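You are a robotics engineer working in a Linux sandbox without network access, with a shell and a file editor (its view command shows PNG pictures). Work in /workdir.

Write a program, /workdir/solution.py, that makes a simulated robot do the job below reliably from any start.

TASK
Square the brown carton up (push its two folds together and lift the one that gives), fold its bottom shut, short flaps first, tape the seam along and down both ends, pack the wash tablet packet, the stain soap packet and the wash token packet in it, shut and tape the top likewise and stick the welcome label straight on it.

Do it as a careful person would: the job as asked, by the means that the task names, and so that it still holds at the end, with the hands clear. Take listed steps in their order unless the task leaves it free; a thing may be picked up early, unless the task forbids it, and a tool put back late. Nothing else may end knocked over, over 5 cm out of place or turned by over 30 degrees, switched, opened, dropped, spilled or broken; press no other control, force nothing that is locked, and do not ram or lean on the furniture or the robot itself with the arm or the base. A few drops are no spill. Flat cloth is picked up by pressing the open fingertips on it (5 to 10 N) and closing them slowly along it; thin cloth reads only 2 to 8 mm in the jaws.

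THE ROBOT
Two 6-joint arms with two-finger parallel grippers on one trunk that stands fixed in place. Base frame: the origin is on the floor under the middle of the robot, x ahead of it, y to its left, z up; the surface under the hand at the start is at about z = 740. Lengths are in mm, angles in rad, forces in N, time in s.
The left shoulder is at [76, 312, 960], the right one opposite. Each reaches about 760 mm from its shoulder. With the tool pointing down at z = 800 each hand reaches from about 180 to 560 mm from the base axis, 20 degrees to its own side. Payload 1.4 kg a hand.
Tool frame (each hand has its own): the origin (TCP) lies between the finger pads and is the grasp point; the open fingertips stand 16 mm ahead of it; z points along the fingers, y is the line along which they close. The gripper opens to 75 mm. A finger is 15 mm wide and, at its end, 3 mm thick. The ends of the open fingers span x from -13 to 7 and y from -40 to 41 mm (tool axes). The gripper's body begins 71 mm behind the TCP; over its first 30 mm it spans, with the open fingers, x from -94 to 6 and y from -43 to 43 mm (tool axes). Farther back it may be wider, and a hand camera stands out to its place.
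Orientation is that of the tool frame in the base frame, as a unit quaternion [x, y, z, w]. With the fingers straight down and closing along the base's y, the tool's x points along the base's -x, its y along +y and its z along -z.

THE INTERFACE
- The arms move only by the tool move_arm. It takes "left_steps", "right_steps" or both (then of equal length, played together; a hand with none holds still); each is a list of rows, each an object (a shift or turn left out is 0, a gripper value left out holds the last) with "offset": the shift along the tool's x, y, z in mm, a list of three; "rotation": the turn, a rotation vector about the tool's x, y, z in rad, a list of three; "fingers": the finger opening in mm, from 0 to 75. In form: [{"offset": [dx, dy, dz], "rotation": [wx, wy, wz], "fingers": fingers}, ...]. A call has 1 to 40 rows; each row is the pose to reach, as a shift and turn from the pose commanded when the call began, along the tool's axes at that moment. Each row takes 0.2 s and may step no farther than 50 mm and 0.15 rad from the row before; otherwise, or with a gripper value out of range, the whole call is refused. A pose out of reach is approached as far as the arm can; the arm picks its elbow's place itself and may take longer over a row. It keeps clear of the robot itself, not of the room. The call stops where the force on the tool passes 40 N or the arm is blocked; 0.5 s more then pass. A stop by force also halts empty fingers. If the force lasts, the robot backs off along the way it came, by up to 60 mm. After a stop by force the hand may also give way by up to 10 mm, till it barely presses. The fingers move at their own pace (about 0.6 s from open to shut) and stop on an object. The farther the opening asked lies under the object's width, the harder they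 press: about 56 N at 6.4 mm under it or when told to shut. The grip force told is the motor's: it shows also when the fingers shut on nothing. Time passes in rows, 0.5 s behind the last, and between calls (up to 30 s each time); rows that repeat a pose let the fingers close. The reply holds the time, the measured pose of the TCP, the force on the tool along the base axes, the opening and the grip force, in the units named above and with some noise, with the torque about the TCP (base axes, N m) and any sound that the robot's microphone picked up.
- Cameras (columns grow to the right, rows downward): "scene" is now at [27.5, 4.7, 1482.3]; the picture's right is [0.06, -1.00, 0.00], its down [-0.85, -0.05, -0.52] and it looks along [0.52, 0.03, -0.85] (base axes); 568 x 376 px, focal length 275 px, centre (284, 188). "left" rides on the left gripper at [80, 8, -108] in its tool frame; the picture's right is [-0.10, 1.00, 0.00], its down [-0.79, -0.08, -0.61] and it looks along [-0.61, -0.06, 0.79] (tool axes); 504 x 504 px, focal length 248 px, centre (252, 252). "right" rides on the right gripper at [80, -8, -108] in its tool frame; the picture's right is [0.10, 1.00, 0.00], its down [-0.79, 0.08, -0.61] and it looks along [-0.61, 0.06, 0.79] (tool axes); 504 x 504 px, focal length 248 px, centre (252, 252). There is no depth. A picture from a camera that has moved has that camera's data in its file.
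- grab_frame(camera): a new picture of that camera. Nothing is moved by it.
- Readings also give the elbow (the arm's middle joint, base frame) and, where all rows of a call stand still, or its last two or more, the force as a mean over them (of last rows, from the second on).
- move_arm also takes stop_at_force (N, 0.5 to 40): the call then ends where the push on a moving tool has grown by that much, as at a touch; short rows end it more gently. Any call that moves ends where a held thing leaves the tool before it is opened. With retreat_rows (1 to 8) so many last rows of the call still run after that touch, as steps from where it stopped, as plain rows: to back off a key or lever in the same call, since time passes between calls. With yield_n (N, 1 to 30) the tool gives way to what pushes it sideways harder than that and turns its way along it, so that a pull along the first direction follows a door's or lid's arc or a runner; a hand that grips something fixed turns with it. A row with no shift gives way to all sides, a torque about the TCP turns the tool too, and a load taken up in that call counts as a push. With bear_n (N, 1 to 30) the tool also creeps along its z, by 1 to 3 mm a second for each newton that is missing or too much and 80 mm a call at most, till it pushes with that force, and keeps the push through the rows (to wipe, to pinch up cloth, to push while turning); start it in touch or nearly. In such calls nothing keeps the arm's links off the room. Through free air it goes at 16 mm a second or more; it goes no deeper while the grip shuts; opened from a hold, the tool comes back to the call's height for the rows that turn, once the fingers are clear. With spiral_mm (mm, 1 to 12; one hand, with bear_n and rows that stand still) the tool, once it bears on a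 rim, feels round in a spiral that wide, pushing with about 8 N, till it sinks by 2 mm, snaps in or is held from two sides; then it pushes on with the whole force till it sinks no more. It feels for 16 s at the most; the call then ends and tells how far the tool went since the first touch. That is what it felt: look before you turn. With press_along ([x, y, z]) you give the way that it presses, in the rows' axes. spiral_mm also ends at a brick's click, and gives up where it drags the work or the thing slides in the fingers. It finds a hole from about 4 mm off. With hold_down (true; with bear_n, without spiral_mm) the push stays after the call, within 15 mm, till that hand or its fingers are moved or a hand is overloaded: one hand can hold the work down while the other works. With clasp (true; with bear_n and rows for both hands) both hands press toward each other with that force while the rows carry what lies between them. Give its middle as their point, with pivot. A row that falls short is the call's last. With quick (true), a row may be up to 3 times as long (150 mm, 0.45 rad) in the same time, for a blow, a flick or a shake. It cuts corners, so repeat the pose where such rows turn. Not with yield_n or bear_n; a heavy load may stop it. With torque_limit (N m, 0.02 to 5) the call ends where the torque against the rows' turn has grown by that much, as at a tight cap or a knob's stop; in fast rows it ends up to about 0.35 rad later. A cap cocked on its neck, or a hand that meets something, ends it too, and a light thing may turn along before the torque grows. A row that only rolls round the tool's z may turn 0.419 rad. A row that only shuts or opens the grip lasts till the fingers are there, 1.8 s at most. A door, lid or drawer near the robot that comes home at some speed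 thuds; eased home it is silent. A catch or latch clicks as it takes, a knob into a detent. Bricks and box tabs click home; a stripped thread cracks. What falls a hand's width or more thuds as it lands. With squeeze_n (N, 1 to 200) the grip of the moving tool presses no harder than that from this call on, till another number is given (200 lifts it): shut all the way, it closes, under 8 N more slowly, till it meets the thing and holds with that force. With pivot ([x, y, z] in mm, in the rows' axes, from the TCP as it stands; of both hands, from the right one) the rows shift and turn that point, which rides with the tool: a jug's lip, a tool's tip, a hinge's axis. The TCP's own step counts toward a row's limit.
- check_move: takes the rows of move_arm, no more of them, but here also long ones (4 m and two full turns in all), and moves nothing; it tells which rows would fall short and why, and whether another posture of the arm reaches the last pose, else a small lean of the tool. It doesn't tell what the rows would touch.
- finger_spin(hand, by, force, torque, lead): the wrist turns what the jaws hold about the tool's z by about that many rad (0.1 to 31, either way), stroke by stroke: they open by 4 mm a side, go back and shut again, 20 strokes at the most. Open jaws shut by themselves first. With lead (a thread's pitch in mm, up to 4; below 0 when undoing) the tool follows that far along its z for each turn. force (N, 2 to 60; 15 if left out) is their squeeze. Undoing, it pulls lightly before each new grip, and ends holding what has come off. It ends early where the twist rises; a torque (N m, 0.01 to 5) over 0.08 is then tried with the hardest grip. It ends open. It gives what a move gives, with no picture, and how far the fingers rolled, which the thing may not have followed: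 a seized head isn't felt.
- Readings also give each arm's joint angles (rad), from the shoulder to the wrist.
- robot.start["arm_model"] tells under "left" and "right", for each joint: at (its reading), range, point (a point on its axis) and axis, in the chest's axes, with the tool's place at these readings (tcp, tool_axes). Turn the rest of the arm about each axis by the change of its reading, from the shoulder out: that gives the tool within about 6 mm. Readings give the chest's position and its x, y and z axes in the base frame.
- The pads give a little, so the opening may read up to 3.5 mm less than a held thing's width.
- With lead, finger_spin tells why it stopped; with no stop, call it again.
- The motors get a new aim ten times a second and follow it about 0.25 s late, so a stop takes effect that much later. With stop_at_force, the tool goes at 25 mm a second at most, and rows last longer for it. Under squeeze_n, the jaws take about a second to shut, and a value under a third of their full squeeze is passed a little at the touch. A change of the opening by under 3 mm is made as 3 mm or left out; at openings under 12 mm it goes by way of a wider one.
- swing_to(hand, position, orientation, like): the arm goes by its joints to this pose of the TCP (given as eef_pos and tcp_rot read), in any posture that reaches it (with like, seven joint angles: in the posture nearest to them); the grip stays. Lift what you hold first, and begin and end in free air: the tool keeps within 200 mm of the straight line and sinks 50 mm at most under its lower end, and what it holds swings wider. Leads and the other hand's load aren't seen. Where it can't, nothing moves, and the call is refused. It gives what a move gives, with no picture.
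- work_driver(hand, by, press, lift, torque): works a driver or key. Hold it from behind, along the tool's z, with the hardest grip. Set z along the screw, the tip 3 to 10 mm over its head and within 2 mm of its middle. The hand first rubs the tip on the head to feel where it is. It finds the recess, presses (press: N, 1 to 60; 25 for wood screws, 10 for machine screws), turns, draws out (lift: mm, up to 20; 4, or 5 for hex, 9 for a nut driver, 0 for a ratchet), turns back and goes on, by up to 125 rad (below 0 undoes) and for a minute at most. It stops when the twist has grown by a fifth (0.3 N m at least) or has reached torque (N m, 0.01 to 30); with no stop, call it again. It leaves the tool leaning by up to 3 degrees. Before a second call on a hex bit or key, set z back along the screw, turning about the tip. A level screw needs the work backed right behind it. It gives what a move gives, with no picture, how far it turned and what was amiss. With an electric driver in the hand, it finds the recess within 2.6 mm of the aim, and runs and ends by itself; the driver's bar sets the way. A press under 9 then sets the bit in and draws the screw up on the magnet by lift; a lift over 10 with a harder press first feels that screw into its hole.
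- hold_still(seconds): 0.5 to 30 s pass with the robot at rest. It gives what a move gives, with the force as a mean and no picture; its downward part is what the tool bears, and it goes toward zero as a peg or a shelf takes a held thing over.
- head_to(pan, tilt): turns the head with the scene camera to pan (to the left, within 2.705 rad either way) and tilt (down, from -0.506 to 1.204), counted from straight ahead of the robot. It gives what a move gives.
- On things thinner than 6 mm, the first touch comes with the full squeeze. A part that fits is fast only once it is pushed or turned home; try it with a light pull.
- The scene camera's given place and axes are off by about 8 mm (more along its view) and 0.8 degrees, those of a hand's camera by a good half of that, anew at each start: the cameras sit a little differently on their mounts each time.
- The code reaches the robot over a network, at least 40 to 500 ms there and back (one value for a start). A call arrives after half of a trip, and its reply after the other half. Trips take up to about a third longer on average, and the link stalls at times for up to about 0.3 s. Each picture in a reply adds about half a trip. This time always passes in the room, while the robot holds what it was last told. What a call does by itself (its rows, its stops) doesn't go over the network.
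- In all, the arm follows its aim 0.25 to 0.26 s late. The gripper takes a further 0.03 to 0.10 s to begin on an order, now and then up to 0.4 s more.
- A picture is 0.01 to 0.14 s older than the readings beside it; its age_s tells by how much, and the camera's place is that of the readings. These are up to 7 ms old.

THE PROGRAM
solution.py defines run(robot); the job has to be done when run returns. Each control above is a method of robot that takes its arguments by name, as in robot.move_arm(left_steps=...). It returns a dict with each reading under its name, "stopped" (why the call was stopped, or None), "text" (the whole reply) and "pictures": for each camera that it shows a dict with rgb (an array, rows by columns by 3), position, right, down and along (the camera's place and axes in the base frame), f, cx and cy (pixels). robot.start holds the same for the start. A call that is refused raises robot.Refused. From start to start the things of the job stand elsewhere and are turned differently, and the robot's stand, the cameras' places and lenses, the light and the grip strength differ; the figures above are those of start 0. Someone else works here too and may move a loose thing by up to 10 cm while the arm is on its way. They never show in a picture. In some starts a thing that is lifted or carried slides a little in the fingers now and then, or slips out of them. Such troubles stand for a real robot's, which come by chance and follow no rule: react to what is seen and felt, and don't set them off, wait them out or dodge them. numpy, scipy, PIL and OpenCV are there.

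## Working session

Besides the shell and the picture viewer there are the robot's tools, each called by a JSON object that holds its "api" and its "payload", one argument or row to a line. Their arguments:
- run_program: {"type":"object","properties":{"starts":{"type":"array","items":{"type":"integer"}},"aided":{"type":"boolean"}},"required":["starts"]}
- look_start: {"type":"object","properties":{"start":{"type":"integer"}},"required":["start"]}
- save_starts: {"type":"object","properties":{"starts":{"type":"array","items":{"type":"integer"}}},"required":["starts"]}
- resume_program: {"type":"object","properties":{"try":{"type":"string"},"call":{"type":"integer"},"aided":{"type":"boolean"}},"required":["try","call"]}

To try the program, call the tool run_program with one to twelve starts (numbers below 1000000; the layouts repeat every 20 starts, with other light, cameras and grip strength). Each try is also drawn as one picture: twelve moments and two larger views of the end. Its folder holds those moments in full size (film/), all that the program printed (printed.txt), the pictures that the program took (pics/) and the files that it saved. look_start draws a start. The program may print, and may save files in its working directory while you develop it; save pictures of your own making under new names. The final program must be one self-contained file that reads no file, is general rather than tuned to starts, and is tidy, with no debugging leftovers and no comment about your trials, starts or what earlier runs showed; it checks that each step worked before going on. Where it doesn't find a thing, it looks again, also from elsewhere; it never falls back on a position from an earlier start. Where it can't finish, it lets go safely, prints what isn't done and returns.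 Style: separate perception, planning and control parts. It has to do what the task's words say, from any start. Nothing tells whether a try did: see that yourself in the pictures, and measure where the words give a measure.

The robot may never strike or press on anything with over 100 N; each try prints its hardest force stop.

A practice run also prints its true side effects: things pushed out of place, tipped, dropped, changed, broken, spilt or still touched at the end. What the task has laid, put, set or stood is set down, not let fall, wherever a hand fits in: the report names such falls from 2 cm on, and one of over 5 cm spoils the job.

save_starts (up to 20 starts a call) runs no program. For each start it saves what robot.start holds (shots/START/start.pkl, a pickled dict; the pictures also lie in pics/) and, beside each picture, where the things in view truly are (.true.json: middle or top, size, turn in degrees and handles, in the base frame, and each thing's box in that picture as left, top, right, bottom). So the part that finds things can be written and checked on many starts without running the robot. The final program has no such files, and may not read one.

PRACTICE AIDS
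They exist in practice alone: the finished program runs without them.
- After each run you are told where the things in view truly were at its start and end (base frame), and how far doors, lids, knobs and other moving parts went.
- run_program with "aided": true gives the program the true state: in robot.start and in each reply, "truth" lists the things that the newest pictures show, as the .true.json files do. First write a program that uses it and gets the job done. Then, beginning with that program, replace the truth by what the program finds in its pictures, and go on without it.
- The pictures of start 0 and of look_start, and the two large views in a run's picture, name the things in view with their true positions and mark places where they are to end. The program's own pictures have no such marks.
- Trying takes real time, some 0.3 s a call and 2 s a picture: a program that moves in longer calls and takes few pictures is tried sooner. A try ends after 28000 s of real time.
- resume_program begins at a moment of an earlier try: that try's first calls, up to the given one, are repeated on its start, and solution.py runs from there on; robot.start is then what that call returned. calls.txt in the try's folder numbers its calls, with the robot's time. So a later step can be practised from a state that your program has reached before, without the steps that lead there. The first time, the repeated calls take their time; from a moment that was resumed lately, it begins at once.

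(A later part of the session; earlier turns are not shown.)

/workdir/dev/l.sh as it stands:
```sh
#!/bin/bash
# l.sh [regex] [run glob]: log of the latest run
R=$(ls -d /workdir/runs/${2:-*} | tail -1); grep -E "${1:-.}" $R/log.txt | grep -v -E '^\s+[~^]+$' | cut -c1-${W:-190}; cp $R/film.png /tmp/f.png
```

```bash
cd /workdir/dev; for s in 15 16 17; do echo "== $s"; ./l.sh '^(====|RAISE|FAIL|HALT|PRINT|SEE.*gun)' "093_start$s" | cut -c1-170; done
```

```text
== 15
==== STEP find the things #0
SEE #48 tape gun 0.00 LOST
SEE #48 tape gun 0.00 LOST
SEE #48 tape gun 0.00 LOST
SEE #48 tape gun 0.00 LOST
SEE #48 tape gun 0.00 LOST
SEE #48 tape gun 0.00 LOST
SEE #48 tape gun 0.00 LOST
SEE #48 tape gun 0.00 LOST
SEE #48 tape gun 0.00 LOST
SEE #48 tape gun 0.00 LOST
SEE #48 tape gun 0.00 LOST
SEE #48 tape gun 0.00 LOST
SEE #48 tape gun 0.00 LOST
SEE #48 tape gun 0.00 LOST
SEE #48 tape gun 0.00 LOST
SEE #48 tape gun 0.00 LOST
SEE #48 tape gun 0.00 LOST
SEE #48 tape gun 0.00 LOST
SEE #48 tape gun 0.00 LOST
SEE #48 tape gun 0.00 LOST
SEE #48 tape gun 0.00 LOST
RAISE the tape gun is not to be found survey:1863 < step:2883 < attempt:2652 < run:2888 < <module>:74 < _run_code:88 < _run_module_as_main:203
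PRINT Trouble (find the things): the tape gun is not to be found.
SEE #92 tape gun 1.45 [ 449 -534   -3] err [-5.4  4.4 -0.8]
==== STEP make room #93
==== STEP square the carton up #136
==== STEP stand the carton up #242
==== STEP fold the bottom shut #264
==== STEP tape the bottom #374
SEE #378 tape gun 1.77 [ 449 -540   -2] err [-5.5 -2.1 -0.1]
SEE #391 tape gun 1.81 [ 420 -550   42] err [-1.3 -0.6  0.5]
SEE #394 tape gun 1.61 [ 419 -549   43] err [-2.  -0.3  1. ]
RAISE a move ended early: right hand out of reach, approached as far as the arm can: row 8 (row 8: the arm would meet the other arm; short by 6.0 mm and 0.017 rad) follow
PRINT Trouble (tape the bottom): a move ended early: right hand out of reach, approached as far as the arm can: row 8 (row 8: the arm would meet the other arm; short by 6
SEE #464 tape gun 1.67 [ 419 -548   44] err [-0.9  0.7  0.5]
SEE #496 tape gun 1.59 [ 418 -549   44] err [-1.6  0.3  0.5]
RAISE a move ended early: right hand out of reach, approached as far as the arm can: row 8 (row 8: the arm would meet the other arm; short by 5.0 mm and 0.017 rad) follow
PRINT Trouble (tape the bottom): a move ended early: right hand out of reach, approached as far as the arm can: row 8 (row 8: the arm would meet the other arm; short by 5
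SEE #566 tape gun 1.64 [ 424 -546   43] err [-1.6  0.7  1.1]
SEE #596 tape gun 1.61 [ 424 -547   43] err [-1.8 -0.1  1.1]
SEE #674 tape gun 1.50 [ 425 -549   43] err [-1.6  1.4  0.3]
RAISE the tape does not cover the seam tape_seam:2461 < step:2883 < attempt:2652 < run:2888 < <module>:74 < _run_code:88 < _run_module_as_main:203
PRINT Trouble (tape the bottom): the tape does not cover the seam.
SEE #686 tape gun 1.59 [ 425 -550   43] err [-2.3 -0.1  0.2]
SEE #762 tape gun 1.62 [ 427 -550   43] err [-1.4  0.4  0.1]
RAISE the tape does not cover the seam tape_seam:2461 < step:2883 < attempt:2652 < run:2888 < <module>:74 < _run_code:88 < _run_module_as_main:203
PRINT Trouble (tape the bottom): the tape does not cover the seam.
PRINT Not done: tape the bottom
== 16
==== STEP find the things #0
SEE #48 tape gun 0.00 LOST
SEE #48 tape gun 0.00 LOST
SEE #48 tape gun 0.00 LOST
SEE #48 tape gun 0.00 LOST
SEE #48 tape gun 0.00 LOST
SEE #48 tape gun 0.00 LOST
SEE #48 tape gun 0.00 LOST
SEE #48 tape gun 0.00 LOST
SEE #48 tape gun 0.00 LOST
SEE #48 tape gun 0.00 LOST
SEE #48 tape gun 0.00 LOST
SEE #48 tape gun 0.00 LOST
SEE #48 tape gun 0.00 LOST
SEE #48 tape gun 0.00 LOST
SEE #48 tape gun 0.00 LOST
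SEE #48 tape gun 0.00 LOST
SEE #48 tape gun 0.00 LOST
SEE #48 tape gun 0.00 LOST
SEE #48 tape gun 0.00 LOST
SEE #48 tape gun 0.00 LOST
SEE #48 tape gun 0.00 LOST
RAISE the tape gun is not to be found survey:1863 < step:2883 < attempt:2652 < run:2888 < <module>:74 < _run_code:88 < _run_module_as_main:203
PRINT Trouble (find the things): the tape gun is not to be found.
SEE #92 tape gun 1.39 [ 446 -510  -24] err [-3.   2.7  0.1]
==== STEP make room #93
==== STEP square the carton up #137
==== STEP stand the carton up #188
==== STEP fold the bottom shut #207
RAISE a long flap has not stayed bent fold_long_flap:2355 < fold_shut:2297 < step:2883 < attempt:2652 < run:2888 < <module>:74 < _run_code:88 < _run_module_as_main:203
PRINT Trouble (fold the bottom shut): a long flap has not stayed bent.
==== STEP tape the bottom #350
SEE #354 tape gun 1.80 [ 443 -515  -24] err [-6.  -1.9  0.3]
SEE #365 tape gun 1.83 [ 444 -502   51] err [-3.8 -3.6  0.6]
SEE #368 tape gun 1.70 [ 446 -499   51] err [-1.9 -0.5  0.8]
SEE #446 tape gun 1.71 [ 446 -498   50] err [-1.8  0.4  0.3]
RAISE the tape does not cover the seam tape_seam:2461 < step:2883 < attempt:2652 < run:2888 < <module>:74 < _run_code:88 < _run_module_as_main:203
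PRINT Trouble (tape the bottom): the tape does not cover the seam.
SEE #458 tape gun 1.69 [ 446 -499   50] err [-2.1 -0.5  0.1]
RAISE a move ended early: right hand out of reach, approached as far as the arm can: row 7 (row 7: the arm would meet the other arm; short by 3.0 mm and 0.017 rad) follow
PRINT Trouble (tape the bottom): a move ended early: right hand out of reach, approached as far as the arm can: row 7 (row 7: the arm would meet the other arm; short by 3
SEE #527 tape gun 1.71 [ 445 -500   50] err [-2.   0.7  0.4]
SEE #536 tape gun 1.70 [ 445 -501   50] err [-2.3 -0.2  0.2]
SEE #613 tape gun 1.70 [ 445 -501   50] err [-1.9 -0.2  1. ]
RAISE the tape does not cover the seam tape_seam:2461 < step:2883 < attempt:2652 < run:2888 < <module>:74 < _run_code:88 < _run_module_as_main:203
PRINT Trouble (tape the bottom): the tape does not cover the seam.
SEE #625 tape gun 1.70 [ 445 -502   50] err [-2.2 -1.2  0.9]
RAISE a move ended early: right hand out of reach, approached as far as the arm can: row 7 (row 7: the arm would meet the other arm; short by 4.0 mm and 0.017 rad) follow
PRINT Trouble (tape the bottom): a move ended early: right hand out of reach, approached as far as the arm can: row 7 (row 7: the arm would meet the other arm; short by 4
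SEE #695 tape gun 1.72 [ 446 -503   50] err [-2.1 -0.5  0.8]
PRINT Not done: tape the bottom
== 17
==== STEP find the things #0
SEE #48 tape gun 1.41 [ 594 -373  -17] err [-0.9  4.2  1.7]
==== STEP make room #49
RAISE the wash tablet packet was missed take:1967 < carry_low:2005 < park:2400 < clear_packets:2391 < make_room:2642 < step:2883 < attempt:2652 < run:2888 < <module>:74 <
PRINT Trouble (make room): the wash tablet packet was missed.
RAISE the wash tablet packet is not to be found locate:1913 < review:1892 < attempt:2650 < run:2888 < <module>:74 < _run_code:88 < _run_module_as_main:203
PRINT Trouble (make room): the wash tablet packet is not to be found.
RAISE the wash tablet packet is not to be found locate:1913 < review:1892 < attempt:2650 < run:2888 < <module>:74 < _run_code:88 < _run_module_as_main:203
PRINT Trouble (make room): the wash tablet packet is not to be found.
RAISE the wash tablet packet is not to be found locate:1913 < review:1892 < attempt:2650 < run:2888 < <module>:74 < _run_code:88 < _run_module_as_main:203
PRINT Trouble (make room): the wash tablet packet is not to be found.
PRINT Not done: make room
```

```bash
cd /workdir/dev; W=170 ./l.sh . 093_start17 | awk '/STEP make room/{f=1} f' | head -70; W=200 ./l.sh . 093_start15 | awk '/CK fetch_gun 401/{f=1} f' | head -110
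```

```text
==== STEP make room #49
STEP park wash token packet
STEP carry_low left wash token packet 
   #50 t90 l [606 275 809] lag [-2  2  1] F [-2  0  0] w 56.1 m0.37
      box [448 121 -68] z747 tilt0 up90 W2 
SEE #52 wash token packet 2.00 [610 277 148] err [-8.6  8.5  0.2]
   #53 t92 l [613 274 752] lag [ 3 -2  4] F [2 0 0] w 56.1 m0.38
   #54 t93 l [610 278 747] lag [ 3 -1  3] F [0 0 1] w 56.1 m0.39
   #55 t94 l [609 278 746] lag [1 0 1] F [-5 -1  2] w 56.1 m0.39
   #56 t95 l [610 276 747] lag [0 0 0] F [0 0 0] w 56.1 m0.39
   #57 t97 l [610 276 748] lag [1 0 0] F [0 0 1] w 33.2 m0.39
   #58 t100 l [500 400 759] lag [ 0  0 -3] F [ 4  1 -2] w 33.2 m0.65
      held err [10.  -9.6 -0. ] yaw 149.0 tilt 0
   #59 t102 l [503 401 754] lag [3 1 4] F [-1  0  1] w 33.2 m0.66
      held err [ 9.4 -8.5  0.9] yaw 149.0 tilt 1
   #60 t103 l [497 399 747] lag [2 0 3] F [-1 -1  1] w 33.2 m0.66
   #61 t104 l [497 399 747] lag [2 0 3] F [-1  0  1] w 56.4 m0.66
   #62 t106 l [494 398 802] lag [-3 -1 -5] F [ 1  0 -1] w 56.4 m0.64
SEE #64 wash token packet 1.93 [498 400 150] err [-10.    9.5   0.6]
STEP park wash tablet packet
STEP drag_packet wash tablet packet
   #65 t109 l [638 493 819] lag [1 1 3] F [ 2  0 -1] w 29.4 m0.34
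SEE #67 wash tablet packet 1.94 [652 500  89] err [-9.4 10.8  0.4]
   #68 t111 l [642 500 779] lag [1 0 3] F [4 2 0] w 0.0 m0.33
   #69 t116 l [483 492 742] lag [-1 -2 -3] F [ 3  1 -2] w 0.0 m0.41
   #70 t117 l [481 490 788] lag [-2 -2 -4] F [ 1  0 -2] w 0.0 m0.41
SEE #72 wash tablet packet 1.51 [619 500  79] err [  5.    9.7 -10.7]
STEP carry_low left wash tablet packet 
   #73 t125 l [620 500 816] lag [1 0 2] F [ 6  1 -1] w 74.4 m0.32
SEE #75 wash tablet packet 1.53 [615 496  90] err [0.6 6.3 0.2]
   #76 t126 l [615 496 817] lag [1 0 3] F [4 0 0] w 74.4 m0.22
SEE #78 wash tablet packet 1.36 [616 496  90] err [1.6 6.1 0.4]
   #79 t129 l [617 497 758] lag [1 1 4] F [0 0 0] w 74.4 m0.25
   #80 t130 l [615 496 752] lag [1 0 2] F [-4  0  1] w 74.4 m0.25
   #81 t131 l [616 496 754] lag [1 0 1] F [1 1 0] w 74.4 m0.25
   #82 t134 l [615 498 755] lag [0 2 3] F [6 0 0] w 36.0 m0.25
RAISE the wash tablet packet was missed take:1967 < carry_low:2005 < park:2400 < clear_packets:2391 < make_room:2642 < step:2883 < attempt:2652 < run:2888 < <module>:74 <
PRINT Trouble (make room): the wash tablet packet was missed.
STEP recover
   #83 t135 l [614 499 754] lag [-1  1 -1] F [-8 -2  0] w 36.0 m0.25
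   #84 t137 l [606 479 779] lag [ -5  -2 -13] F [-5  1 -1] w 36.0 m0.26
   #85 t139 r [ 297 -301 1012] lag [ 2 -2  0] F [ 1 -1  1] w 75.0 m0.22
   #86 t144 l [ 308  303 1006] lag [ 0  2 -3] F [1 1 0] w 35.6 m0.29
SEE #89 carton 1.95 [442 126 -67] [2 0 0 0 0] err [-5.9  5.6  0.5] z746 W2 
   #91 t148 r [ 380 -423 1104] lag [ 0  1 -1] F [-3 -1 -4] w 75.0 m0.51
      box [448 121 -68] z746 tilt0 up90 W2 
   #92 t150 l [ 390  424 1095] lag [-3 -2 -7] F [-1 -1 -2] w 35.6 m0.54
      box [448 121 -68] z745 tilt1 up90 W2 
SEE #93 wash tablet packet 0.00 LOST
   #94 t153 r [ 297 -300 1012] lag [ 2  0 -1] F [0 1 0] w 75.0 m0.23
      box [448 121 -68] z746 tilt0 up90 W2 
   #95 t156 l [ 308  303 1005] lag [ 0  2 -4] F [-2 -1 -3] w 35.6 m0.29
SEE #98 wash tablet packet 0.00 LOST
   #99 t159 l [419 206 933] lag [-3  2 -3] F [0 1 0] w 35.6 m0.65
SEE #101 wash tablet packet 0.00 LOST
   #102 t161 l [531 258 914] lag [ 0  1 -5] F [-6 -2 -3] w 35.6 m0.21
SEE #104 wash tablet packet 0.00 LOST
   #105 t166 l [398  93 914] lag [-4  3 -9] F [ 3 -2 -2] w 35.6 m0.66
SEE #107 wash tablet packet 0.00 LOST
   #108 t171 l [ 391  425 1095] lag [-2 -1 -7] F [2 1 2] w 35.6 m0.53
   #109 t173 r [ 446 -325  933] lag [-2 -2  1] F [-2  2 -1] w 75.0 m0.28
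SEE #111 wash tablet packet 0.00 LOST
   #112 t175 r [393 -73 933] lag [ 0  1 -1] F [3 2 1] w 75.0 m0.66
SEE #114 wash tablet packet 0.00 LOST
   #115 t180 r [ 288  -87 1002] lag [-3  1 -2] F [3 2 0] w 75.0 m0.47
SEE #117 wash tablet packet 0.00 LOST
   #118 t183 r [ 378 -421 1099] lag [-1  2 -7] F [ 1 -2  2] w 75.0 m0.52
      box [448 121 -68] z745 tilt1 up90 W2 
RAISE the wash tablet packet is not to be found locate:1913 < review:1892 < attempt:2650 < run:2888 < <module>:74 < _run_code:88 < _run_module_as_main:203
PRINT Trouble (make room): the wash tablet packet is not to be found.
CK fetch_gun 401
STEP lay_strip
STEP hold_flaps_down
   #402 t600 l [344  57 994] lag [2 0 0] F [ 4 -3  2] w 74.9 m0.36
SEE #404 carton 1.91 [387  37 -27] [92 42 89 43 91] err [-4.1  1.7 -0.1] z866 W87 BB=45 BT=2 FB=45 LB=91 RB=91
   #405 t603 l [342  59 958] lag [ 0 -1  4] F [ 1 -2  3] w 74.9 m0.53
      box [391  36 -27] z866 tilt0 up180 W87 BB=46 FB=46 LB=91 RB=91
   #406 t605 l [342  60 934] lag [ 13 -10  21] F [ 0 -1  6] w 49.9 m0.59
      box [391  36 -27] z866 tilt0 up180 W87 BB=73 FB=73 LB=91 RB=91
   #407 t607 l [341  60 918] lag [ 19 -17  29] F [ 0  0 11] w 49.6 m0.62
      box [391  36 -26] z866 tilt0 up180 W87 BB=90 FB=90 LB=91 RB=91
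   #408 t608 l [341  60 917] lag [ 19 -16  28] F [ 0  0 11] w 49.6 m0.62
   #409 t609 l [340  60 916] lag [ 32 -29  45] F [ 0  0 20] w 49.6 m0.62
SEE #411 carton 1.76 [385  38 -27] [92 88 89 89 91] err [-5.7  2.8 -0.7] z866 W87 BB=90 FB=90 LB=91 RB=91
   #413 t625 r [ 564  -30 1126] lag [ 1 -2  0] F [ 0 -1 -5] w 21.8 m0.54
      held err [ 6.8  4.2 -0.2] yaw 172.0 tilt 89
   #414 t626 r [ 565  -30 1126] lag [ 2 -2  0] F [ 1  0 -4] w 21.8 m0.54
      held err [ 6.8  4.2 -0.1] yaw 171.0 tilt 89
  roll [-152.8    0.7   21.6] [-150.   22.   92.] (0, 0) []
   #415 t627 r [ 563  -29 1126] lag [ 1 -2  0] F [ 3  1 -5] w 21.8 m0.54
      held err [ 6.8  4.1 -0.6] yaw 171.0 tilt 89
  roll [-151.1    0.2   22.2] [-150.   22.   92.] (0, 0) []
   #416 t630 r [ 565  -28 1078] lag [-1  0  9] F [ 0  1 -2] w 21.8 m0.61
      held err [4.8 5.8 0.4] yaw 156.0 tilt 90
  roll [-145.    -2.5  -24.7] [-145.  -33.   95.] (0, 0) []
   #417 t630 r [ 566  -29 1071] lag [-1  1  8] F [-5  0 -4] w 21.8 m0.61
      held err [ 4.5  6.2 -0. ] yaw 158.0 tilt 90
  roll [-144.2   -2.2  -30.7] [-145.  -33.   95.] (0, 0) []
   #418 t632 r [ 554  -25 1063] lag [ 19 -13  13] F [ 6 -2 -4] w 21.8 m0.65
      held err [ 8.   0.8 -0.2] yaw 164.0 tilt 89
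  roll [-128.8    1.9  -37.7] [-125.  -33.   95.] (2.5, 0) []
   #419 t633 r [ 553  -25 1064] lag [ 26 -18  16] F [ 6 -2 -6] w 21.8 m0.65 ('heard', 'rip')
      held err [ 8.5  0.4 -0.5] yaw 164.0 tilt 89
  roll [-127.9    1.9  -37.3] [-125.  -33.   95.] (4, 0) ['rip']
   #420 t635 r [ 552  -24 1073] lag [ 42 -27  18] F [ 5 -4 -4] w 21.8 m0.63 ('heard', 'rip')
      held err [ 9.2 -0.3  0.2] yaw 167.0 tilt 88
  roll [-121.6    3.1  -27.8] [-125.  -22.   94.] (6.0, 0) ['rip']
   #421 t636 r [ 541  -16 1088] lag [ 42 -25  19] F [10 -3 -4] w 21.8 m0.64
      held err [10.5  0.4  0. ] yaw -164.0 tilt 89
  roll [-121.2    1.2  -15.4] [-125.  -13.   92.] (6.0, 0) []
   #422 t637 r [ 537  -15 1099] lag [ 41 -25  20] F [ 6 -4 -6] w 21.8 m0.64 ('heard', 'rip')
      held err [10.1  0.7 -0. ] yaw -138.0 tilt 89
  roll [-121.3    0.    -5.4] [-125.   -5.   91.] (6.0, 0) ['rip']
   #423 t640 r [ 538  -18 1108] lag [ 3 -5  0] F [ 2  0 -3] w 21.8 m0.63
      held err [ 6.6  3.5 -0.1] yaw -57.0 tilt 90
  roll [-129.2    0.3    2.1] [-125.   -2.   90.] (0, 0) []
   #424 t641 r [ 536  -13 1123] lag [ 2 -3 -1] F [-1  0 -6] w 21.8 m0.61
      held err [ 6.2  3.9 -0.3] yaw -83.0 tilt 89
  roll [-123.8   -1.9   17.6] [-123.   17.   90.] (0, 0) []
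   #425 t643 r [ 492   10 1125] lag [ 1  0 11] F [ 2  1 -4] w 21.8 m0.68
      held err [5.4 3.8 0.2] yaw -33.0 tilt 89
  roll [-97.   -2.2  17.6] [-102   15   82] (0, -1) []
   #426 t645 r [ 488   12 1123] lag [ 7  3 56] F [-1  0  0] w 21.8 m0.69 ('heard', 'rip')
      held err [5.8 4.7 2.5] yaw -34.0 tilt 89
  roll [-96.9   0.4  15.6] [-101   12   80] (0, -6.0) ['rip']
   #427 t647 r [ 471   17 1121] lag [14  6 91] F [0 0 5] w 21.8 m0.72
      held err [6.9 3.9 4.4] yaw -31.0 tilt 89
  roll [-93.3   2.8  14.1] [-97.  12.  76.] (0, -9) []
   #428 t650 l [340  63 953] lag [-1  2 -3] F [ 0  1 -1] w 49.9 m0.52
      box [391  36 -27] z866 tilt0 up180 W87 BB=90 FB=90 LB=91 RB=91
   #429 t652 l [410  92 960] lag [-2  0  1] F [1 0 1] w 0.0 m0.54
   #430 t654 l [412  92 922] lag [0 0 3] F [0 0 0] w 0.0 m0.60
   #431 t656 l [413  94 919] lag [ 13 -22  46] F [-1  0 12] w 0.0 m0.60
      box [391  36 -26] z866 tilt0 up180 W87 BB=90 FB=90 LB=91 RB=91
   #432 t658 r [ 461   24 1122] lag [ 8  3 64] F [ 1 -1  2] w 21.8 m0.75
      held err [6.7 3.9 3.6] yaw -30.0 tilt 89
  roll [-92.8   0.7  15.2] [-90.  12.  74.] (0, -6.0) []
   #433 t660 r [ 432   39 1119] lag [12  3 67] F [1 1 2] w 21.8 m0.79 ('heard', 'rip')
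      held err [6.2 3.3 3.6] yaw -30.0 tilt 89
  roll [-76.2   0.4  15.1] [-72.  12.  69.] (0, -6.0) ['rip']
   #434 t661 r [ 399   57 1115] lag [12  5 70] F [2 0 1] w 21.8 m0.82 ('heard', 'rip')
      held err [7.  4.2 3.6] yaw -30.0 tilt 89
  roll [-55.5   0.5  15.2] [-54.  12.  63.] (0, -6.0) ['rip']
   #435 t663 r [ 373   68 1111] lag [12  5 70] F [2 1 2] w 21.8 m0.85 ('heard', 'rip')
      held err [6.1 4.3 3.2] yaw -29.0 tilt 89
  roll [-37.3   0.8  14.9] [-37.  12.  60.] (0, -6.0) ['rip']
   #436 t664 r [ 350   80 1107] lag [12  5 70] F [2 0 3] w 21.8 m0.82 ('heard', 'rip')
      held err [5.6 4.3 2.9] yaw -29.0 tilt 89
  roll [-20.2   1.3  14.7] [-19.  12.  57.] (0, -6.0) ['rip']
   #437 t666 r [ 327   94 1104] lag [12  6 70] F [3 2 2] w 21.8 m0.80 ('heard', 'rip')
      held err [6.1 4.  3.3] yaw -29.0 tilt 89
  roll [-1.2 -0.5 15. ] [-1. 12. 54.] (0, -6.0) ['rip']
   #438 t668 r [ 302  105 1099] lag [10  6 67] F [1 0 1] w 21.8 m0.77 ('heard', 'rip')
      held err [5.8 4.7 2.7] yaw -29.0 tilt 89
  roll [18.1  1.3 14.5] [17. 12. 51.] (0, -6.0) ['rip']
   #439 t669 r [ 279  116 1094] lag [ 9  4 65] F [ 1 -1  1] w 21.8 m0.75 ('heard', 'rip')
      held err [5.  4.5 3.4] yaw -28.0 tilt 89
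  roll [34.8  1.6 14.4] [35. 12. 48.] (0, -6.0) ['rip']
   #440 t671 r [ 258  129 1089] lag [ 9  4 61] F [0 0 1] w 21.8 m0.75 ('heard', 'rip')
      held err [5.8 4.7 2.2] yaw -28.0 tilt 89
  roll [51.7  0.6 14.6] [53. 12. 46.] (0, -6.0) ['rip']
   #441 t672 r [ 237  138 1086] lag [ 8  3 57] F [ 0 -1  1] w 21.8 m0.75 ('heard', 'rip')
      held err [5.1 5.3 2.2] yaw -28.0 tilt 89
  roll [70.   1.2 14.6] [70. 12. 44.] (0, -6.0) ['rip']
   #442 t674 r [ 218  149 1083] lag [ 8  2 54] F [0 0 3] w 21.8 m0.76 ('heard', 'rip')
      held err [5.1 5.1 1.7] yaw -28.0 tilt 89
  roll [87.5  0.  14.7] [88. 12. 42.] (0, -6.0) ['rip']
   #443 t676 r [ 197  160 1079] lag [ 7  2 50] F [ 0 -3  2] w 21.8 m0.78 ('heard', 'rip')
      held err [4.6 5.4 1.9] yaw -28.0 tilt 89
  roll [106.4   0.3  14.9] [106.  12.  41.] (0, -6.0) ['rip']
   #444 t678 l [412  94 957] lag [-1  0 -2] F [ 1  0 -1] w 0.0 m0.54
   #445 t682 l [418  33 963] lag [2 1 4] F [ 2 -2  1] w 0.0 m0.33
   #446 t684 l [415  32 919] lag [-1  0  0] F [ 2 -1  1] w 0.0 m0.42
   #447 t686 l [414  35 914] lag [ 34 -33  58] F [ 1  0 19] w 0.0 m0.42
   #448 t688 r [ 188  163 1080] lag [ 2 -4 -2] F [ 0 -1 -4] w 21.8 m0.79
   HALT right hand out of reach, approached as far as the arm can: row 8 (row 8: the arm would meet the other arm; short by 6.0 mm and 0.017 rad) gap 15
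      held err [ 3.6  6.3 -0.3] yaw -27.0 tilt 89
RAISE a move ended early: right hand out of reach, approached as far as the arm can: row 8 (row 8: the arm would meet the other arm; short by 6.0 mm and 0.017 rad) follow:1668 < roll:1767 < down_near_
  roll [114.8  -1.3  12.4] [113.  13.  40.] (0, 0) []
PRINT Trouble (tape the bottom): a move ended early: right hand out of reach, approached as far as the arm can: row 8 (row 8: the arm would meet the other arm; short by 6.0 mm and 0.017 rad).
```

View /workdir/runs/093_start15/film.png

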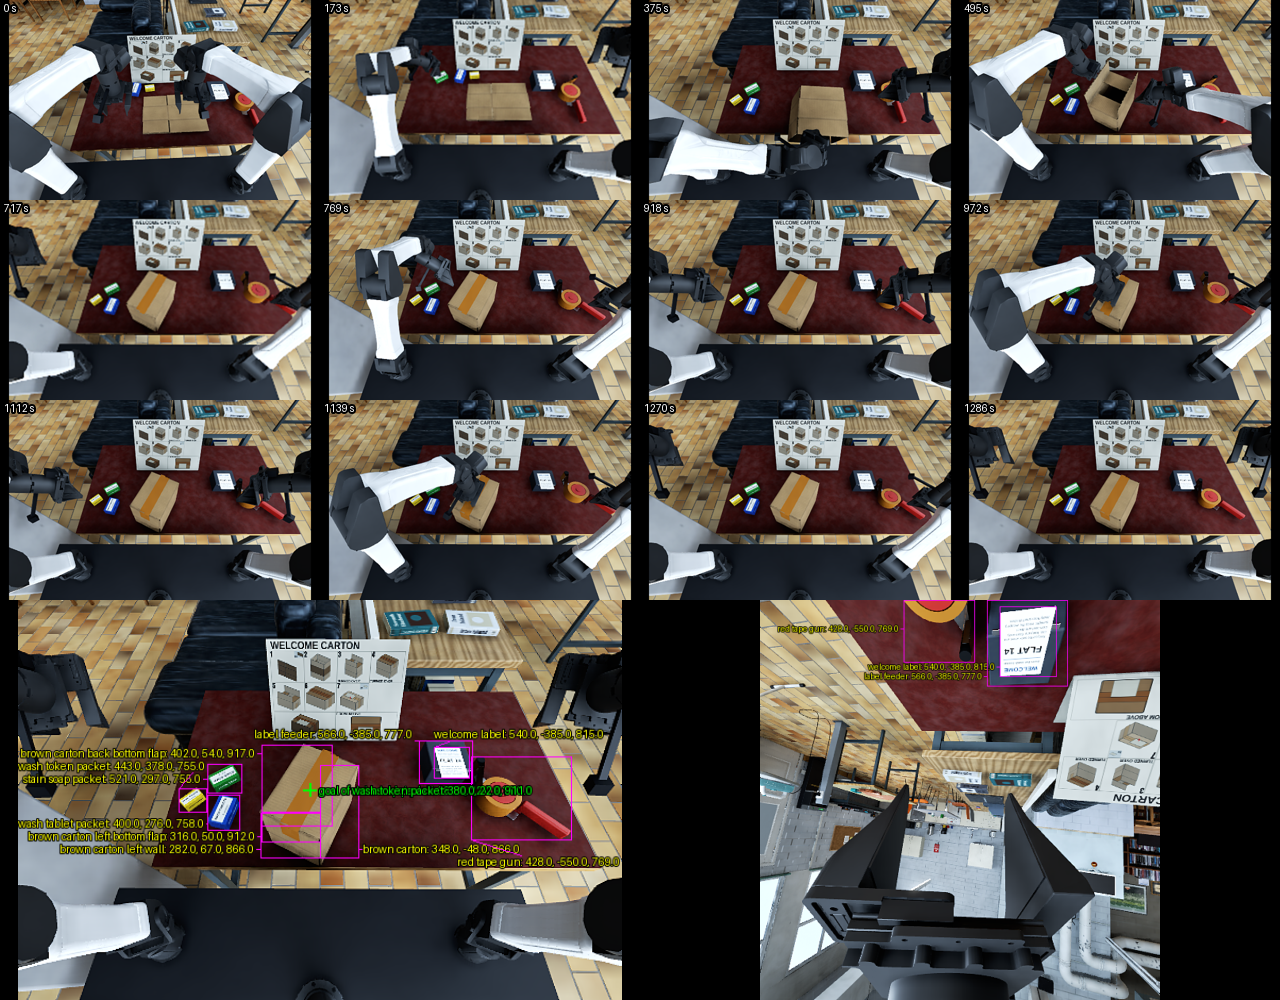

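```bash
cd /workdir/src; cat b_arm.py | sed -n 1,131p; cat j_stations.py
```

```text
# ======================================================================================================================
# Models: the arms
# ======================================================================================================================

DOWN = turn(EY, np.pi)
TIP = shift(0, 0, 16)                       # the fingertips in the tool frame
WRIST = np.array([-44, 0, -166.3])          # where the last two axes meet, in the tool frame
UPPER_ARM, FOREARM, FOREARM_BEND, WRIST_LINK = 264.0, np.hypot(245, 60), np.arctan2(60, 245), 74.0
JOINT_LOW = np.array([-2.583, -1.536, 0.035, -1.536, 0.035, -2.059])
JOINT_HIGH = np.array([3.019, 2.059, 3.054, 1.536, 3.107, 2.059])
JOINT_STIFFNESS = np.array([80, 80, 80, 10, 10, 10]) * 1000.0      # N mm / rad
OPEN = 75.0
NOTHING = np.zeros((0, 4))


def joint_margin(q):
    """How far (rad) a posture is from the joints' stops, from stretching the elbow and from folding the hand to the arm."""
    return np.min([np.minimum(q - JOINT_LOW, JOINT_HIGH - q).min(-1), (q[..., 2] - FOREARM_BEND - 0.25) / 2,
                   3.7 - q[..., 2] - q[..., 3]], 0)


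def within_limits(q, margin=0.02):
    q = np.clip(q, JOINT_LOW + margin, JOINT_HIGH - margin)
    q[..., 2] = np.maximum(q[..., 2], FOREARM_BEND + 0.15 + 3 * margin)
    return q


def finger_balls(opening):
    """Points on the two wedge-shaped fingers, in the tool frame."""
    level, back, thick = [-45, -42, -32, -27, -20, -5, 16], [-98, -98, -68, -58, -45, -28, -7], [36, 34, 28, 25, 20, 10, 3]
    rows = []
    for z in (16, 8, 0, -8, -17, -26, -34, -42):
        x0, t = np.interp(z, level, back), np.interp(z, level, thick)
        for x in np.linspace(x0, 7, int((7 - x0) / 20) + 2):
            rows += [(x, s * (opening / 2 + y), z, 0) for s in (-1, 1) for y in ((0, t) if opening > 8 else (t,))]
    return np.array(rows)


class Arm:
    """One arm: where its links lie for given joint readings, and what is known of its present state."""
    holding, grip = None, HERE      # the thing in its fingers, and the tool's pose in that thing's frame

    def __init__(self, name):
        self.name, self.side = name, 1 if name == "left" else -1
        self.base, self.zero = shift(60, 300 * self.side, 960), np.zeros(6)     # zero: true joint angles less readings
        self.camera = np.eye(4)                                                 # the hand's camera in the tool frame
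        self.q, self.width, self.other = np.zeros(6), OPEN, None

    def links(self, q):
        """Frames at the six joints and at the TCP."""
        s, q = self.side, np.moveaxis(q + self.zero, -1, 0)
        steps = [self.base @ turn(EZ, -s * q[0]), shift(20, 0, 0) @ turn(EY, q[1]),
                 shift(0, 0, UPPER_ARM) @ turn(EY, q[2] - np.pi / 2), shift(245, 0, 60) @ turn(EY, q[3] - np.pi / 2),
                 shift(0, 0, -WRIST_LINK) @ turn(EX, s * (q[4] - np.pi / 2)), turn(EZ, s * q[5]), DOWN @ shift(-WRIST)]
        return list(itertools.accumulate(steps, np.matmul))

    def pose(self, q=None):
        return self.links(self.q if q is None else q)[-1]

    def tip(self):
        return place(self.pose() @ TIP)

    def joints(self, T):
        """Joint readings for tool poses; the elbow is stretched where the arm is too short."""
        T = inv(self.base) @ T
        w = carry(T, WRIST)
        azimuth = np.arctan2(w[..., 1], w[..., 0])
        R = turn(EZ, -azimuth) @ T @ DOWN
        sway = np.arcsin(np.clip(-R[..., 1, 2], -1, 1))
        pitch, roll = np.arctan2(R[..., 0, 2], R[..., 2, 2]), np.arctan2(R[..., 1, 0], R[..., 1, 1])
        out = np.hypot(w[..., 0], w[..., 1]) - 20 + WRIST_LINK * np.sin(pitch)
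        up = w[..., 2] + WRIST_LINK * np.cos(pitch)
        bend = np.arccos(np.clip((out ** 2 + up ** 2 - UPPER_ARM ** 2 - FOREARM ** 2) / (2 * UPPER_ARM * FOREARM), -1, 1))
        shoulder = np.arctan2(out, up) - np.arctan2(FOREARM * np.sin(bend), UPPER_ARM + FOREARM * np.cos(bend))
        elbow, s = bend + FOREARM_BEND, self.side
        return np.stack([-s * azimuth, shoulder, elbow, wrap(pitch + np.pi - shoulder - elbow),
                         s * sway + np.pi / 2, s * roll], -1) - self.zero

    def emptied(self):
        """Whether what it should hold has slipped out of its fingers."""
        return self.holding is not None and self.width < self.holding.width - 7

    def margin(self, T):
        return joint_margin(self.joints(T))

    def strain(self, q, force, at):
        """By how much the soft joints give while the tool point `at` exerts the force."""
        links, s = self.links(q), self.side
        axes = np.stack([L[..., :3, :3] @ a for L, a in zip(links, [-s * EZ, EY, EY, EY, s * EX, s * EZ])], -2)
        levers = carry(links[6], at)[..., None, :] - np.stack([place(L) for L in links[:6]], -2)
        return np.sum(axes * np.cross(levers, np.asarray(force, float)[..., None, :]), -1) / JOINT_STIFFNESS

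    def sag(self, q):
        """By how much the joints give under the weight of what the hand holds."""
        return self.strain(q, self.holding.weight * EZ, place(inv(self.grip))) if self.holding else 0.0

    def pressing(self, T, force, at=place(TIP)):
        """The command under which the arm rests at T while its tool point `at` exerts the force."""
        q = self.joints(T)
        return self.pose(q + self.strain(q, force, at))

    def hand_balls(self, opening=None, load=None):
        """Fingers, rack, motor, camera and load as rows of x, y, z, radius in the tool frame."""
        opening = self.width if opening is None else opening
        if load is None:
            load = carry_balls(inv(self.grip), self.holding.hull()) if self.holding else NOTHING
        half = 31 + 0.375 * opening
        rack = [(x, y, -58, 16) for x in np.linspace(-82, -9, 4) for y in np.linspace(-half, half, 5)]
        body = [(x, y, -86, 16) for x in (-78, -44, -10) for y in (-26, 0, 26)]
        motor = [(-44, 0, z, 31) for z in np.linspace(-100, -170, 4)]
        camera = [(x, 8 * self.side, z, r) for x, z, r in ((84, -120, 22), (56, -112, 14), (32, -104, 14), (10, -100, 14))]
        return np.r_[finger_balls(opening), rack + body + motor + camera, load]

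    def balls(self, q=None, hand=None):
        """Hand, wrist, forearm and upper arm in a posture, as balls in the base frame."""
        links = self.links(self.q if q is None else q)
        upper = np.array([(0, 0, z, 40) for z in (165, 215)], float)
        forearm = np.array([(x, 0, 60 * min(1, x / 70), 36) for x in (0, 60, 120, 180, 245)])
        wrist = np.array([(0, 0, 0, 42), (35, 0, -40, 34), (50, 0, -74, 33), (78, 0, -74, 33)], float)
        return np.concatenate([carry_balls(links[6], self.hand_balls() if hand is None else hand),
                               carry_balls(links[3], wrist), carry_balls(links[2], forearm), carry_balls(links[1], upper)], -2)

    def hiding(self):
        """Balls that cover all of the arm that may be in a camera's way."""
        links, balls = self.links(self.q), self.balls()
        upper = np.array([(0, 0, z, 44) for z in np.linspace(-20, UPPER_ARM, 8)])
        fore = np.array([(x, 0, 60 * min(1, x / 70), 40) for x in (30, 90, 150, 210)])
        balls[:, 3] = np.maximum(balls[:, 3] + 4, 11)
        return np.r_[balls, carry_balls(links[1], upper), carry_balls(links[2], fore)]


class Stations:
    """The places on the table where the steps are best done, chosen by reach and by the room between the other things."""

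    def __init__(self, scene, arms, carton):
        self.table, self.arms = scene.table, arms
        self.fixed = scene.blocks(PACKETS + [carton, "table"])
        self.taken = []                 # balls of the carton and the hands in the planned steps
        self.lengthwise, self.crosswise = {}, {}
        for stance in ("on flaps", "on bottom"):
            box = Carton(stance, 90)
            moves = closing_moves(arms)
            self.lengthwise[stance] = self.choose(box, np.arange(-52, 1, 7.5), [m.within(box.middle()) for m in moves], flat_pose(380, 30, 0, -0.4))
            moves = crosswise_moves(arms, stance)
            self.crosswise[stance] = self.choose(box, [-90, -80, -100], [m.within(box.middle()) for m in moves],
                                                 moved_to(inv(ACROSS), place(self.lengthwise[stance])))
        beside = moved_to(inv(ACROSS), place(self.crosswise["on flaps"]) - (SHORT / 2) * EY)
        tube, shut = Carton("lying", 76), Carton("on flaps", 90, 90)
        tipping = tipped(tube, shift(-55, 0, 0), shift(-55, 0, 0))
        self.flat = self.choose(carton, [-90, -80, -100, -70, -110], squaring_moves(arms) + [tipping_move(arms[0], tube, tipping)],
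                                beside, overhang=35)
        self.taken += [carry_balls(self.flat @ pose, tube.balls()) for pose in tipping]
        moves, swept = clasp_moves(arms, shut, HERE, HERE, np.pi)
        self.flipping = self.choose(shut, [0, -10, 10], moves, moved_to(HERE, place(self.lengthwise["on flaps"])))
        self.taken.append(carry_balls(self.flipping, swept))
        route = slide_route(carton, scene.poses[carton], self.flat, self.fixed, self.table)
        taken = np.concatenate(self.taken + [carry_balls(route, carton.balls()).reshape(-1, 4)])
        taken = taken[taken[:, 2] - taken[:, 3] < TABLE + 90]
        self.taken = taken[np.unique(taken // 8, axis=0, return_index=True)[1]]

    def choose(self, thing, yaws, moves, near, overhang=8):
        mark, spot = carton_spot(thing, yaws, moves, near, self.table, self.fixed, overhang=overhang)
        if mark <= HOPELESS:
            raise Trouble("there is no place on the table for one of the steps")
        self.taken += [carry_balls(spot, bounds(thing).balls(40))] + [move.balls(move.path(spot, self.fixed)) for move in moves]
        return spot


def bounds(thing):
    centres = thing.balls()[:, :3]
    return Block(shift((centres.min(0) + centres.max(0)) / 2), np.ptp(centres, axis=0))


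def carton_spot(carton, yaws, moves, near, table, blocks, taken=None, overhang=8):
    """Mark and pose of the best place for doing some moves on the carton, not far from another place."""
    x, y, yaw = (column[:, 0] for column in grid(np.arange(290, 500, 12), np.arange(-120, 200, 15), yaws))
    spots, hull = flat_pose(x, y, carton.level, yaw * DEG), bounds(carton)
    spots = spots[inside(table, carry(spots, hull.corners())).min(1) > -overhang]
    cost = (-crowding(clearance(carry_balls(spots, hull.balls(40)), blocks, taken), 30) + np.abs(wrap(yaw_of(spots) - yaw_of(near), np.pi)) / 3
            + np.linalg.norm((place(spots) - place(near))[:, :2], axis=1) / 800)
    mark, best = best_station(spots, cost, moves, blocks)
    return mark, spots[best]


def labelling_spot(arm, carton, scene):
    """Where the shut carton is to stand for its label, clear of the hand at the feeder, and the roll of that hand."""
    label, plans = scene.poses[LABEL], [(HOPELESS, 0, None)]
    for roll in ROLLS:
        peeling, laying = peeling_move(arm, roll), laying_move(arm, roll)
        mark, way = peeling.best(label, scene.blocks([LABEL, carton, "table"]), None, HOPELESS)
        anywhere = Move(arm, carton.middle() @ LABEL_SPOTS[:, None, None] @ laying.paths, laying.cost, 12, room=laying.room)
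        ease, spot = carton_spot(carton, np.arange(-105, 61, 15), [anywhere], scene.poses[carton], scene.table,
                                 scene.blocks([carton, "table"]), peeling.balls(label @ peeling.paths[way]))
        plans.append((min(mark, ease), roll, spot))
    _, roll, spot = max(plans, key=lambda plan: plan[0])
    if spot is None:
        raise Trouble("there is no place for labelling the carton")
    return spot, roll


def regrip_spot(arm, scene, taken, getting_there):
    """Where to lay the gun, turned round, so that the hand can take it in the grip for taping."""
    now = scene.poses[GUN]
    x, y, yaw = (column[:, 0] for column in grid(np.arange(220, 520, 25), np.arange(-600, -200, 25), np.arange(-165, 166, 15)))
    spots = flat_pose(x, y, GUN.level, yaw_of(now) + yaw * DEG)
    spots = spots[(inside(scene.table, carry(spots, GUN.hull()[:, :3])).min(1) > 15) & (wielding_move(arm).ease(spots)[1][:, 0] > 0)]
    others = scene.blocks([GUN, "table"] + [thing for thing in scene.poses if isinstance(thing, Carton)])
    midway = blend(now, spots[:, None], [0.25, 0.5, 0.75])
    gaps = np.minimum(clearance(carry_balls(spots, GUN.hull()), others, taken), 10 + clearance(carry_balls(midway, GUN.hull()), others).min(1))
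    distance, angle = gap_between(now, spots)
    moves = [wielding_move(arm), carrying_move(arm, GUN, HERE[None]).also_at(now, others)]
    mark, best = best_station(spots, -crowding(gaps, 35) + distance / 700 + angle / 8, moves, others, getting_there)
    if mark <= HOPELESS:
        raise Trouble("there is no place to turn the tape gun round")
    return spots[best]


def parking_spot(arm, packet, scene, stations, getting_there):
    """The nearest place where a packet is out of the way and easy to take from above; None if it cannot be carried to any."""
    now = scene.poses[packet]
    x, y, yaw = (column[:, 0] for column in grid(np.arange(200, 560, 20), np.arange(140, 600, 20), np.arange(-75, 91, 15)))
    spots = flat_pose(x, y, packet.level, yaw_of(now) + yaw * DEG)
    spots = np.r_[now[None], spots[inside(scene.table, place(spots)) > 65]]
    hull, others = Block(np.eye(4), packet.size).balls(50), scene.blocks([packet, "table"])
    gaps = clearance(carry_balls(spots, hull), others, stations.taken)
    distance, angle = gap_between(now, spots)
    cost = -crowding(gaps, 35) + 0.45 * (distance > 0) + distance / 700 + angle / 5
    moves = [picking_move(arm, packet), carrying_move(arm, packet, HERE[None]).also_at(now, others)]
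    carton = bounds(Carton("on bottom", 90)).grown(15).carried(stations.crosswise["on bottom"])
    mark, best = best_station(spots, cost, moves, others + [carton], getting_there)
    return spots[best] if mark > HOPELESS else None


def dragging_route(arm, packet, scene):
    """The straight way along which a packet that cannot be gripped is best drawn to where it can."""
    now, others = scene.poses[packet], scene.blocks([packet, "table"])
    dx, dy = (column[:, 0] for column in grid(np.arange(-150, 61, 15), np.arange(-150, 151, 15)))
    spots = (shift(dx, dy, 0) @ now)[np.hypot(dx, dy) > 30]
    spots = spots[inside(scene.table, place(spots)) > 50]
    routes = np.array([blend(now, spot, np.linspace(0, 1, 7)) for spot in spots])
    gaps = clearance(carry_balls(routes[:, 2:], Block(np.eye(4), packet.size).balls(30)), others).min(1)
    mark, best = best_station(spots, gap_between(now, spots)[0] / 300 - crowding(gaps, 12), [carrying_move(arm, packet, HERE[None])], others)
    if mark <= HOPELESS:
        raise Trouble("the %s cannot be got at" % packet.name)
    return routes[best]
```

```bash
cd /workdir/src; sed -n '/^class Move/,/^def route/p' h_planning.py; sed -n '/^END\b\|^END,/,/^def label_pinch/p' i_moves.py; grep -n "^def \|^[A-Z_, ]* = " i_moves.py h_planning.py | cut -c1-120
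```

```text
class Move:
    """The paths (ways x poses, in the frame of the work) by which a hand can do its part in a step, each with a cost."""

    def __init__(self, arm, paths, cost=0.0, opening=0.0, load=NOTHING, room=15.0):
        self.arm, self.paths, self.room = arm, np.reshape(paths, (-1,) + np.shape(paths)[-3:]), room
        self.cost = np.broadcast_to(cost, np.shape(paths)[:-3]).ravel()
        self.hand = arm.hand_balls(opening, load)
        self.stout = np.r_[arm.hand_balls(opening, NOTHING)[:, 3] > 0, np.zeros(len(load), bool)]    # all but fingers and load

    def within(self, T):
        """The same move, for a frame in which its own frame is T."""
        move = copy.copy(self)
        move.paths = T @ self.paths
        return move

    def balls(self, path):
        return self.arm.balls(self.arm.joints(path), self.hand).reshape(-1, 4)

    def clear_of(self, blocks, least=3.0):
        """Drop the ways on which the hand, but for its fingertips, meets blocks that go with the work."""
        body = self.hand[(self.hand[:, 2] < -10) & (self.hand[:, 2] > -200)]
        keep = clearance(carry_balls(self.paths, body), blocks).min(1) > least
        self.paths, self.cost = self.paths[keep], self.cost[keep]
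        return self

    def ease(self, work):
        """Postures for a place of the work (or for many), and a mark up to 1 for each way by its reach and cost."""
        q = self.arm.joints(work[..., None, None, :, :] @ self.paths)
        margin = np.where(np.abs(np.diff(q, axis=-2)).max((-1, -2), initial=0) > 1.6, -1, joint_margin(q).min(-1))
        return q, np.minimum(margin / 0.3, 1) - self.cost - 3 * (margin < 0.02)

    def best(self, work, blocks, other=None, beat=-np.inf):
        """Mark and number of the best way, with clearance taken into account; ways that can't beat a mark are skipped."""
        q, bound = self.ease(work)
        order, found = np.argsort(-bound), (-np.inf, 0)
        for i in range(0, len(order), 8):
            batch = order[i:i + 8]
            if max(found[0], beat) >= bound[batch[0]]:
                break
            found = max(found, *zip(bound[batch] + self.crowded(q[batch], blocks, other), batch))
        return found

    def crowded(self, q, blocks, other=None):
        """What some ways, given by their postures, lose for want of room."""
        balls = self.arm.balls(q, self.hand)
        stout = np.r_[self.stout, np.ones(balls.shape[-2] - len(self.stout), bool)]
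        gap = np.minimum(clearance(balls, blocks, other), (balls[..., 2] - balls[..., 3])[..., stout].min(-1) - TABLE + 4).min(1)
        return crowding(gap, self.room)

    def also_at(self, work, blocks):
        """Charge each way with how hard it is at another place of the work."""
        q, marks = self.ease(work)
        self.cost = (1 - marks - self.crowded(q, blocks)) / 2
        self.cost[self.cost > 1] = np.inf
        return self

    def path(self, work, blocks, other=None):
        mark, way = self.best(work, blocks, other, HOPELESS)
        if mark <= HOPELESS:
            raise Trouble("the %s hand has no posture for the step" % self.arm.name)
        return work @ self.paths[way]


def crowding(gap, room):
    """What a mark loses by too small a clearance."""
    return -1.5 * np.clip(1 - gap / room, 0, 3) ** 2 - 2 * (gap < 0)


def best_station(stations, cost, moves, blocks, getting_there=None):
    """Of many places for the work, the one where the hardest of some moves is easiest. Returns its mark and number.

    The likeliest places are also marked by `getting_there`.
    """
    bound = -np.asarray(cost, float) + 1
    for move in moves:
        hopeful = np.flatnonzero(bound > HOPELESS)
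        for some in np.array_split(hopeful, 1 + len(hopeful) * move.paths[..., 0, 0].size // 100000) if len(hopeful) else []:
            bound[some] = np.minimum(bound[some], move.ease(stations[some])[1].max(-1) - cost[some])
    found, tried = (HOPELESS, 0), 0
    for i in np.argsort(-bound):
        mark = bound[i]
        for move in moves:
            if mark > found[0] + 0.01:
                mark = min(mark, move.best(stations[i], blocks, None, found[0] + cost[i])[0] - cost[i])
        if getting_there and mark > found[0] + 0.01:
            mark, tried = min(mark, getting_there(stations[i]) - cost[i]), tried + 1
        found = (mark, i) if mark > found[0] + 0.01 else found
        if tried > (40 if found[0] <= HOPELESS else 12):
            break
    return found


def route(arm, start, goal, hand, blocks, other, room=22.0):
END = LONG / 2 + BOARD + ROLLER_RADIUS      # the roller's middle when it lies on an end wall
START_DEPTH, CUT_DEPTH = 33.0, 42.0         # how far down the ends the roller goes; the tape reaches a little farther
STROKE = np.array([[-END - 25, 22, 92], [-END, -START_DEPTH, 95], [-END, 0, 90], [-110, 12, 80], [-50, 12, 62], [50, 12, 46], [112, 12, 40],
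                   [END + 9, -16, 38], [END, -CUT_DEPTH, 38], [END, -CUT_DEPTH, 54], [END + 30, -38, 54]])    # along, up, slope of the handle


def wielding_move(arm):
    """Take the gun in the grip for taping."""
    return Move(arm, hovering(gun_grip(0, True)[None, None], 70), 0.0, GUN.opening, room=10)


def gun_in_lane(along, up, slope):
    """The gun with its roller at a place of the lane and its handle rising ahead at a slope (degrees)."""
    upright = frame(np.zeros(3), EY, -EX)
    return shift(along, 0, up) @ turn(EY, -np.asarray(slope) * DEG) @ upright @ shift(-ROLLER)


def on_top(along):
    """The gun's place in the lane when its roller is so far along the top."""
    return along, ROLLER_RADIUS, np.interp(along, *STROKE[3:7, [0, 2]].T)


def taping_moves(arms):
    """The right hand's stroke, and the left hand's holds meanwhile: astride the seam, beside it and behind the gun."""
    top, (left, right), grip = LANE[2, 3], arms, gun_grip(0, True)
    stroke = Move(right, LANE @ gun_in_lane(*STROKE.T)[None] @ grip, 0.0, 22, carry_balls(inv(grip), GUN.hull()))
    pitch, = grid([18, 12, 25])
    astride = Move(left, reaching(left, -50, 0, top + np.array([75, 0]), 0, pitch), np.abs(pitch[:, 0] - 18) / 100, 60)
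    pitch, lean = grid([0, 15, 30], [40, 50])
    beside = Move(left, reaching(left, 0, 60, top + np.array([40, 0]), lean, pitch), (np.abs(pitch - 15) + lean - 40)[:, 0] / 200)
    x, pitch, lean, roll = grid([0, 30], [0, 15, 30], [0, 15, 30], [-90, -45, 0, 45, 90])
    behind = Move(left, reaching(left, x, 8, top + np.array([40, 0]), lean, pitch, roll), (pitch + lean + np.abs(roll) / 5)[:, 0] / 150)
    return [stroke, astride, beside, behind]


BITE, DROOP = 16.0, 14.0        # how much of the label goes between the fingers, and by how many degrees the rest hangs down
ROLLS = (90, -90)


def label_pinch(y, z, slope, roll):
i_moves.py:7:PACKING_DEPTH = 17.0
i_moves.py:8:ACROSS = turn(EZ, np.pi / 2)        # that frame, from the frame of a carton whose seam runs from left to r
i_moves.py:9:GROUND = Block(shift(0, 0, -50), (2000, 2000, 100))
i_moves.py:12:def grid(*axes):
i_moves.py:17:def reaching(arm, x, y, z, lean=0.0, pitch=0.0, roll=0.0):
i_moves.py:26:def hovering(paths, first=60.0, last=None):
i_moves.py:32:def packet_grips(packet, tilts, leans=(0,), alongs=(0,), depth=22.0):
i_moves.py:39:def gun_grip(slant, backward):
i_moves.py:44:def carrying_move(arm, thing, route):
i_moves.py:54:def picking_move(arm, packet):
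i_moves.py:60:def packing_move(arm, packet):
i_moves.py:74:def stowing_move(arm):
i_moves.py:80:def dragging_move(arm, packet, route):
i_moves.py:88:def flat_sliding_moves(arms, route):
i_moves.py:102:def squaring_angles(corner):
i_moves.py:108:def squaring_moves(arms, corner=2 * DEG):
i_moves.py:119:TIPPING = np.array([0, 0, 10, 20, 30, 45, 60, 75, 90]) * DEG
i_moves.py:122:def tipped(tube, start, goal):
i_moves.py:130:def tipping_move(arm, tube, poses):
i_moves.py:144:def clasp_moves(arms, carton, start, goal, spin):
i_moves.py:171:def truing_moves(arms, route, corners):
i_moves.py:179:def short_flap_moves(arms):
i_moves.py:187:def flap_carrying_move(arm, carton, route):
i_moves.py:195:def long_flap_moves(arm):
i_moves.py:207:LANE = shift(0, 0, LONG_HINGE + 2) @ turn(EZ, np.pi)
i_moves.py:208:END = LONG / 2 + BOARD + ROLLER_RADIUS      # the roller's middle when it lies on an end wall
i_moves.py:209:START_DEPTH, CUT_DEPTH = 33.0, 42.0         # how far down the ends the roller goes; the tape reaches a l
i_moves.py:210:STROKE = np.array([[-END - 25, 22, 92], [-END, -START_DEPTH, 95], [-END, 0, 90], [-110, 12, 80], [-50, 12
i_moves.py:214:def wielding_move(arm):
i_moves.py:219:def gun_in_lane(along, up, slope):
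i_moves.py:225:def on_top(along):
i_moves.py:230:def taping_moves(arms):
i_moves.py:243:BITE, DROOP = 16.0, 14.0        # how much of the label goes between the fingers, and by how many degrees
i_moves.py:244:ROLLS = (90, -90)
i_moves.py:247:def label_pinch(y, z, slope, roll):
i_moves.py:252:def peeling_move(arm, roll):
i_moves.py:261:LABEL_SPOTS = np.array([turn(EZ, end) @ shift(0, side * 33, LONG_HINGE + 2) @ inv(ACROSS) for end in (0, 
i_moves.py:264:def laying_move(arm, roll):
i_moves.py:272:def dabbing_move(arm, spots):
i_moves.py:278:def crosswise_moves(arms, stance):
i_moves.py:283:def closing_moves(arms):
h_planning.py:6:HOPELESS = -1.8        # moves are marked from 1 (easy) down; at this mark one is not tried
h_planning.py:30:def clearance(balls, blocks, other=None):
h_planning.py:43:def ball_gap(a, b, enough=90.0):
h_planning.py:52:def orientations(axis, cone, step=10 * DEG, rolls=24):
h_planning.py:126:def crowding(gap, room):
h_planning.py:131:def best_station(stations, cost, moves, blocks, getting_there=None):
h_planning.py:155:def route(arm, start, goal, hand, blocks, other, room=22.0):
h_planning.py:176:        T = arm.pose(q)
h_planning.py:203:def slide_route(thing, start, goal, blocks, table, room=12.0):
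h_planning.py:216:def rest_pose(arm):
h_planning.py:221:def watch_pose(arm):
h_planning.py:226:def view_axis(arm):
h_planning.py:231:def survey_postures(arm, scene, count=10):
```

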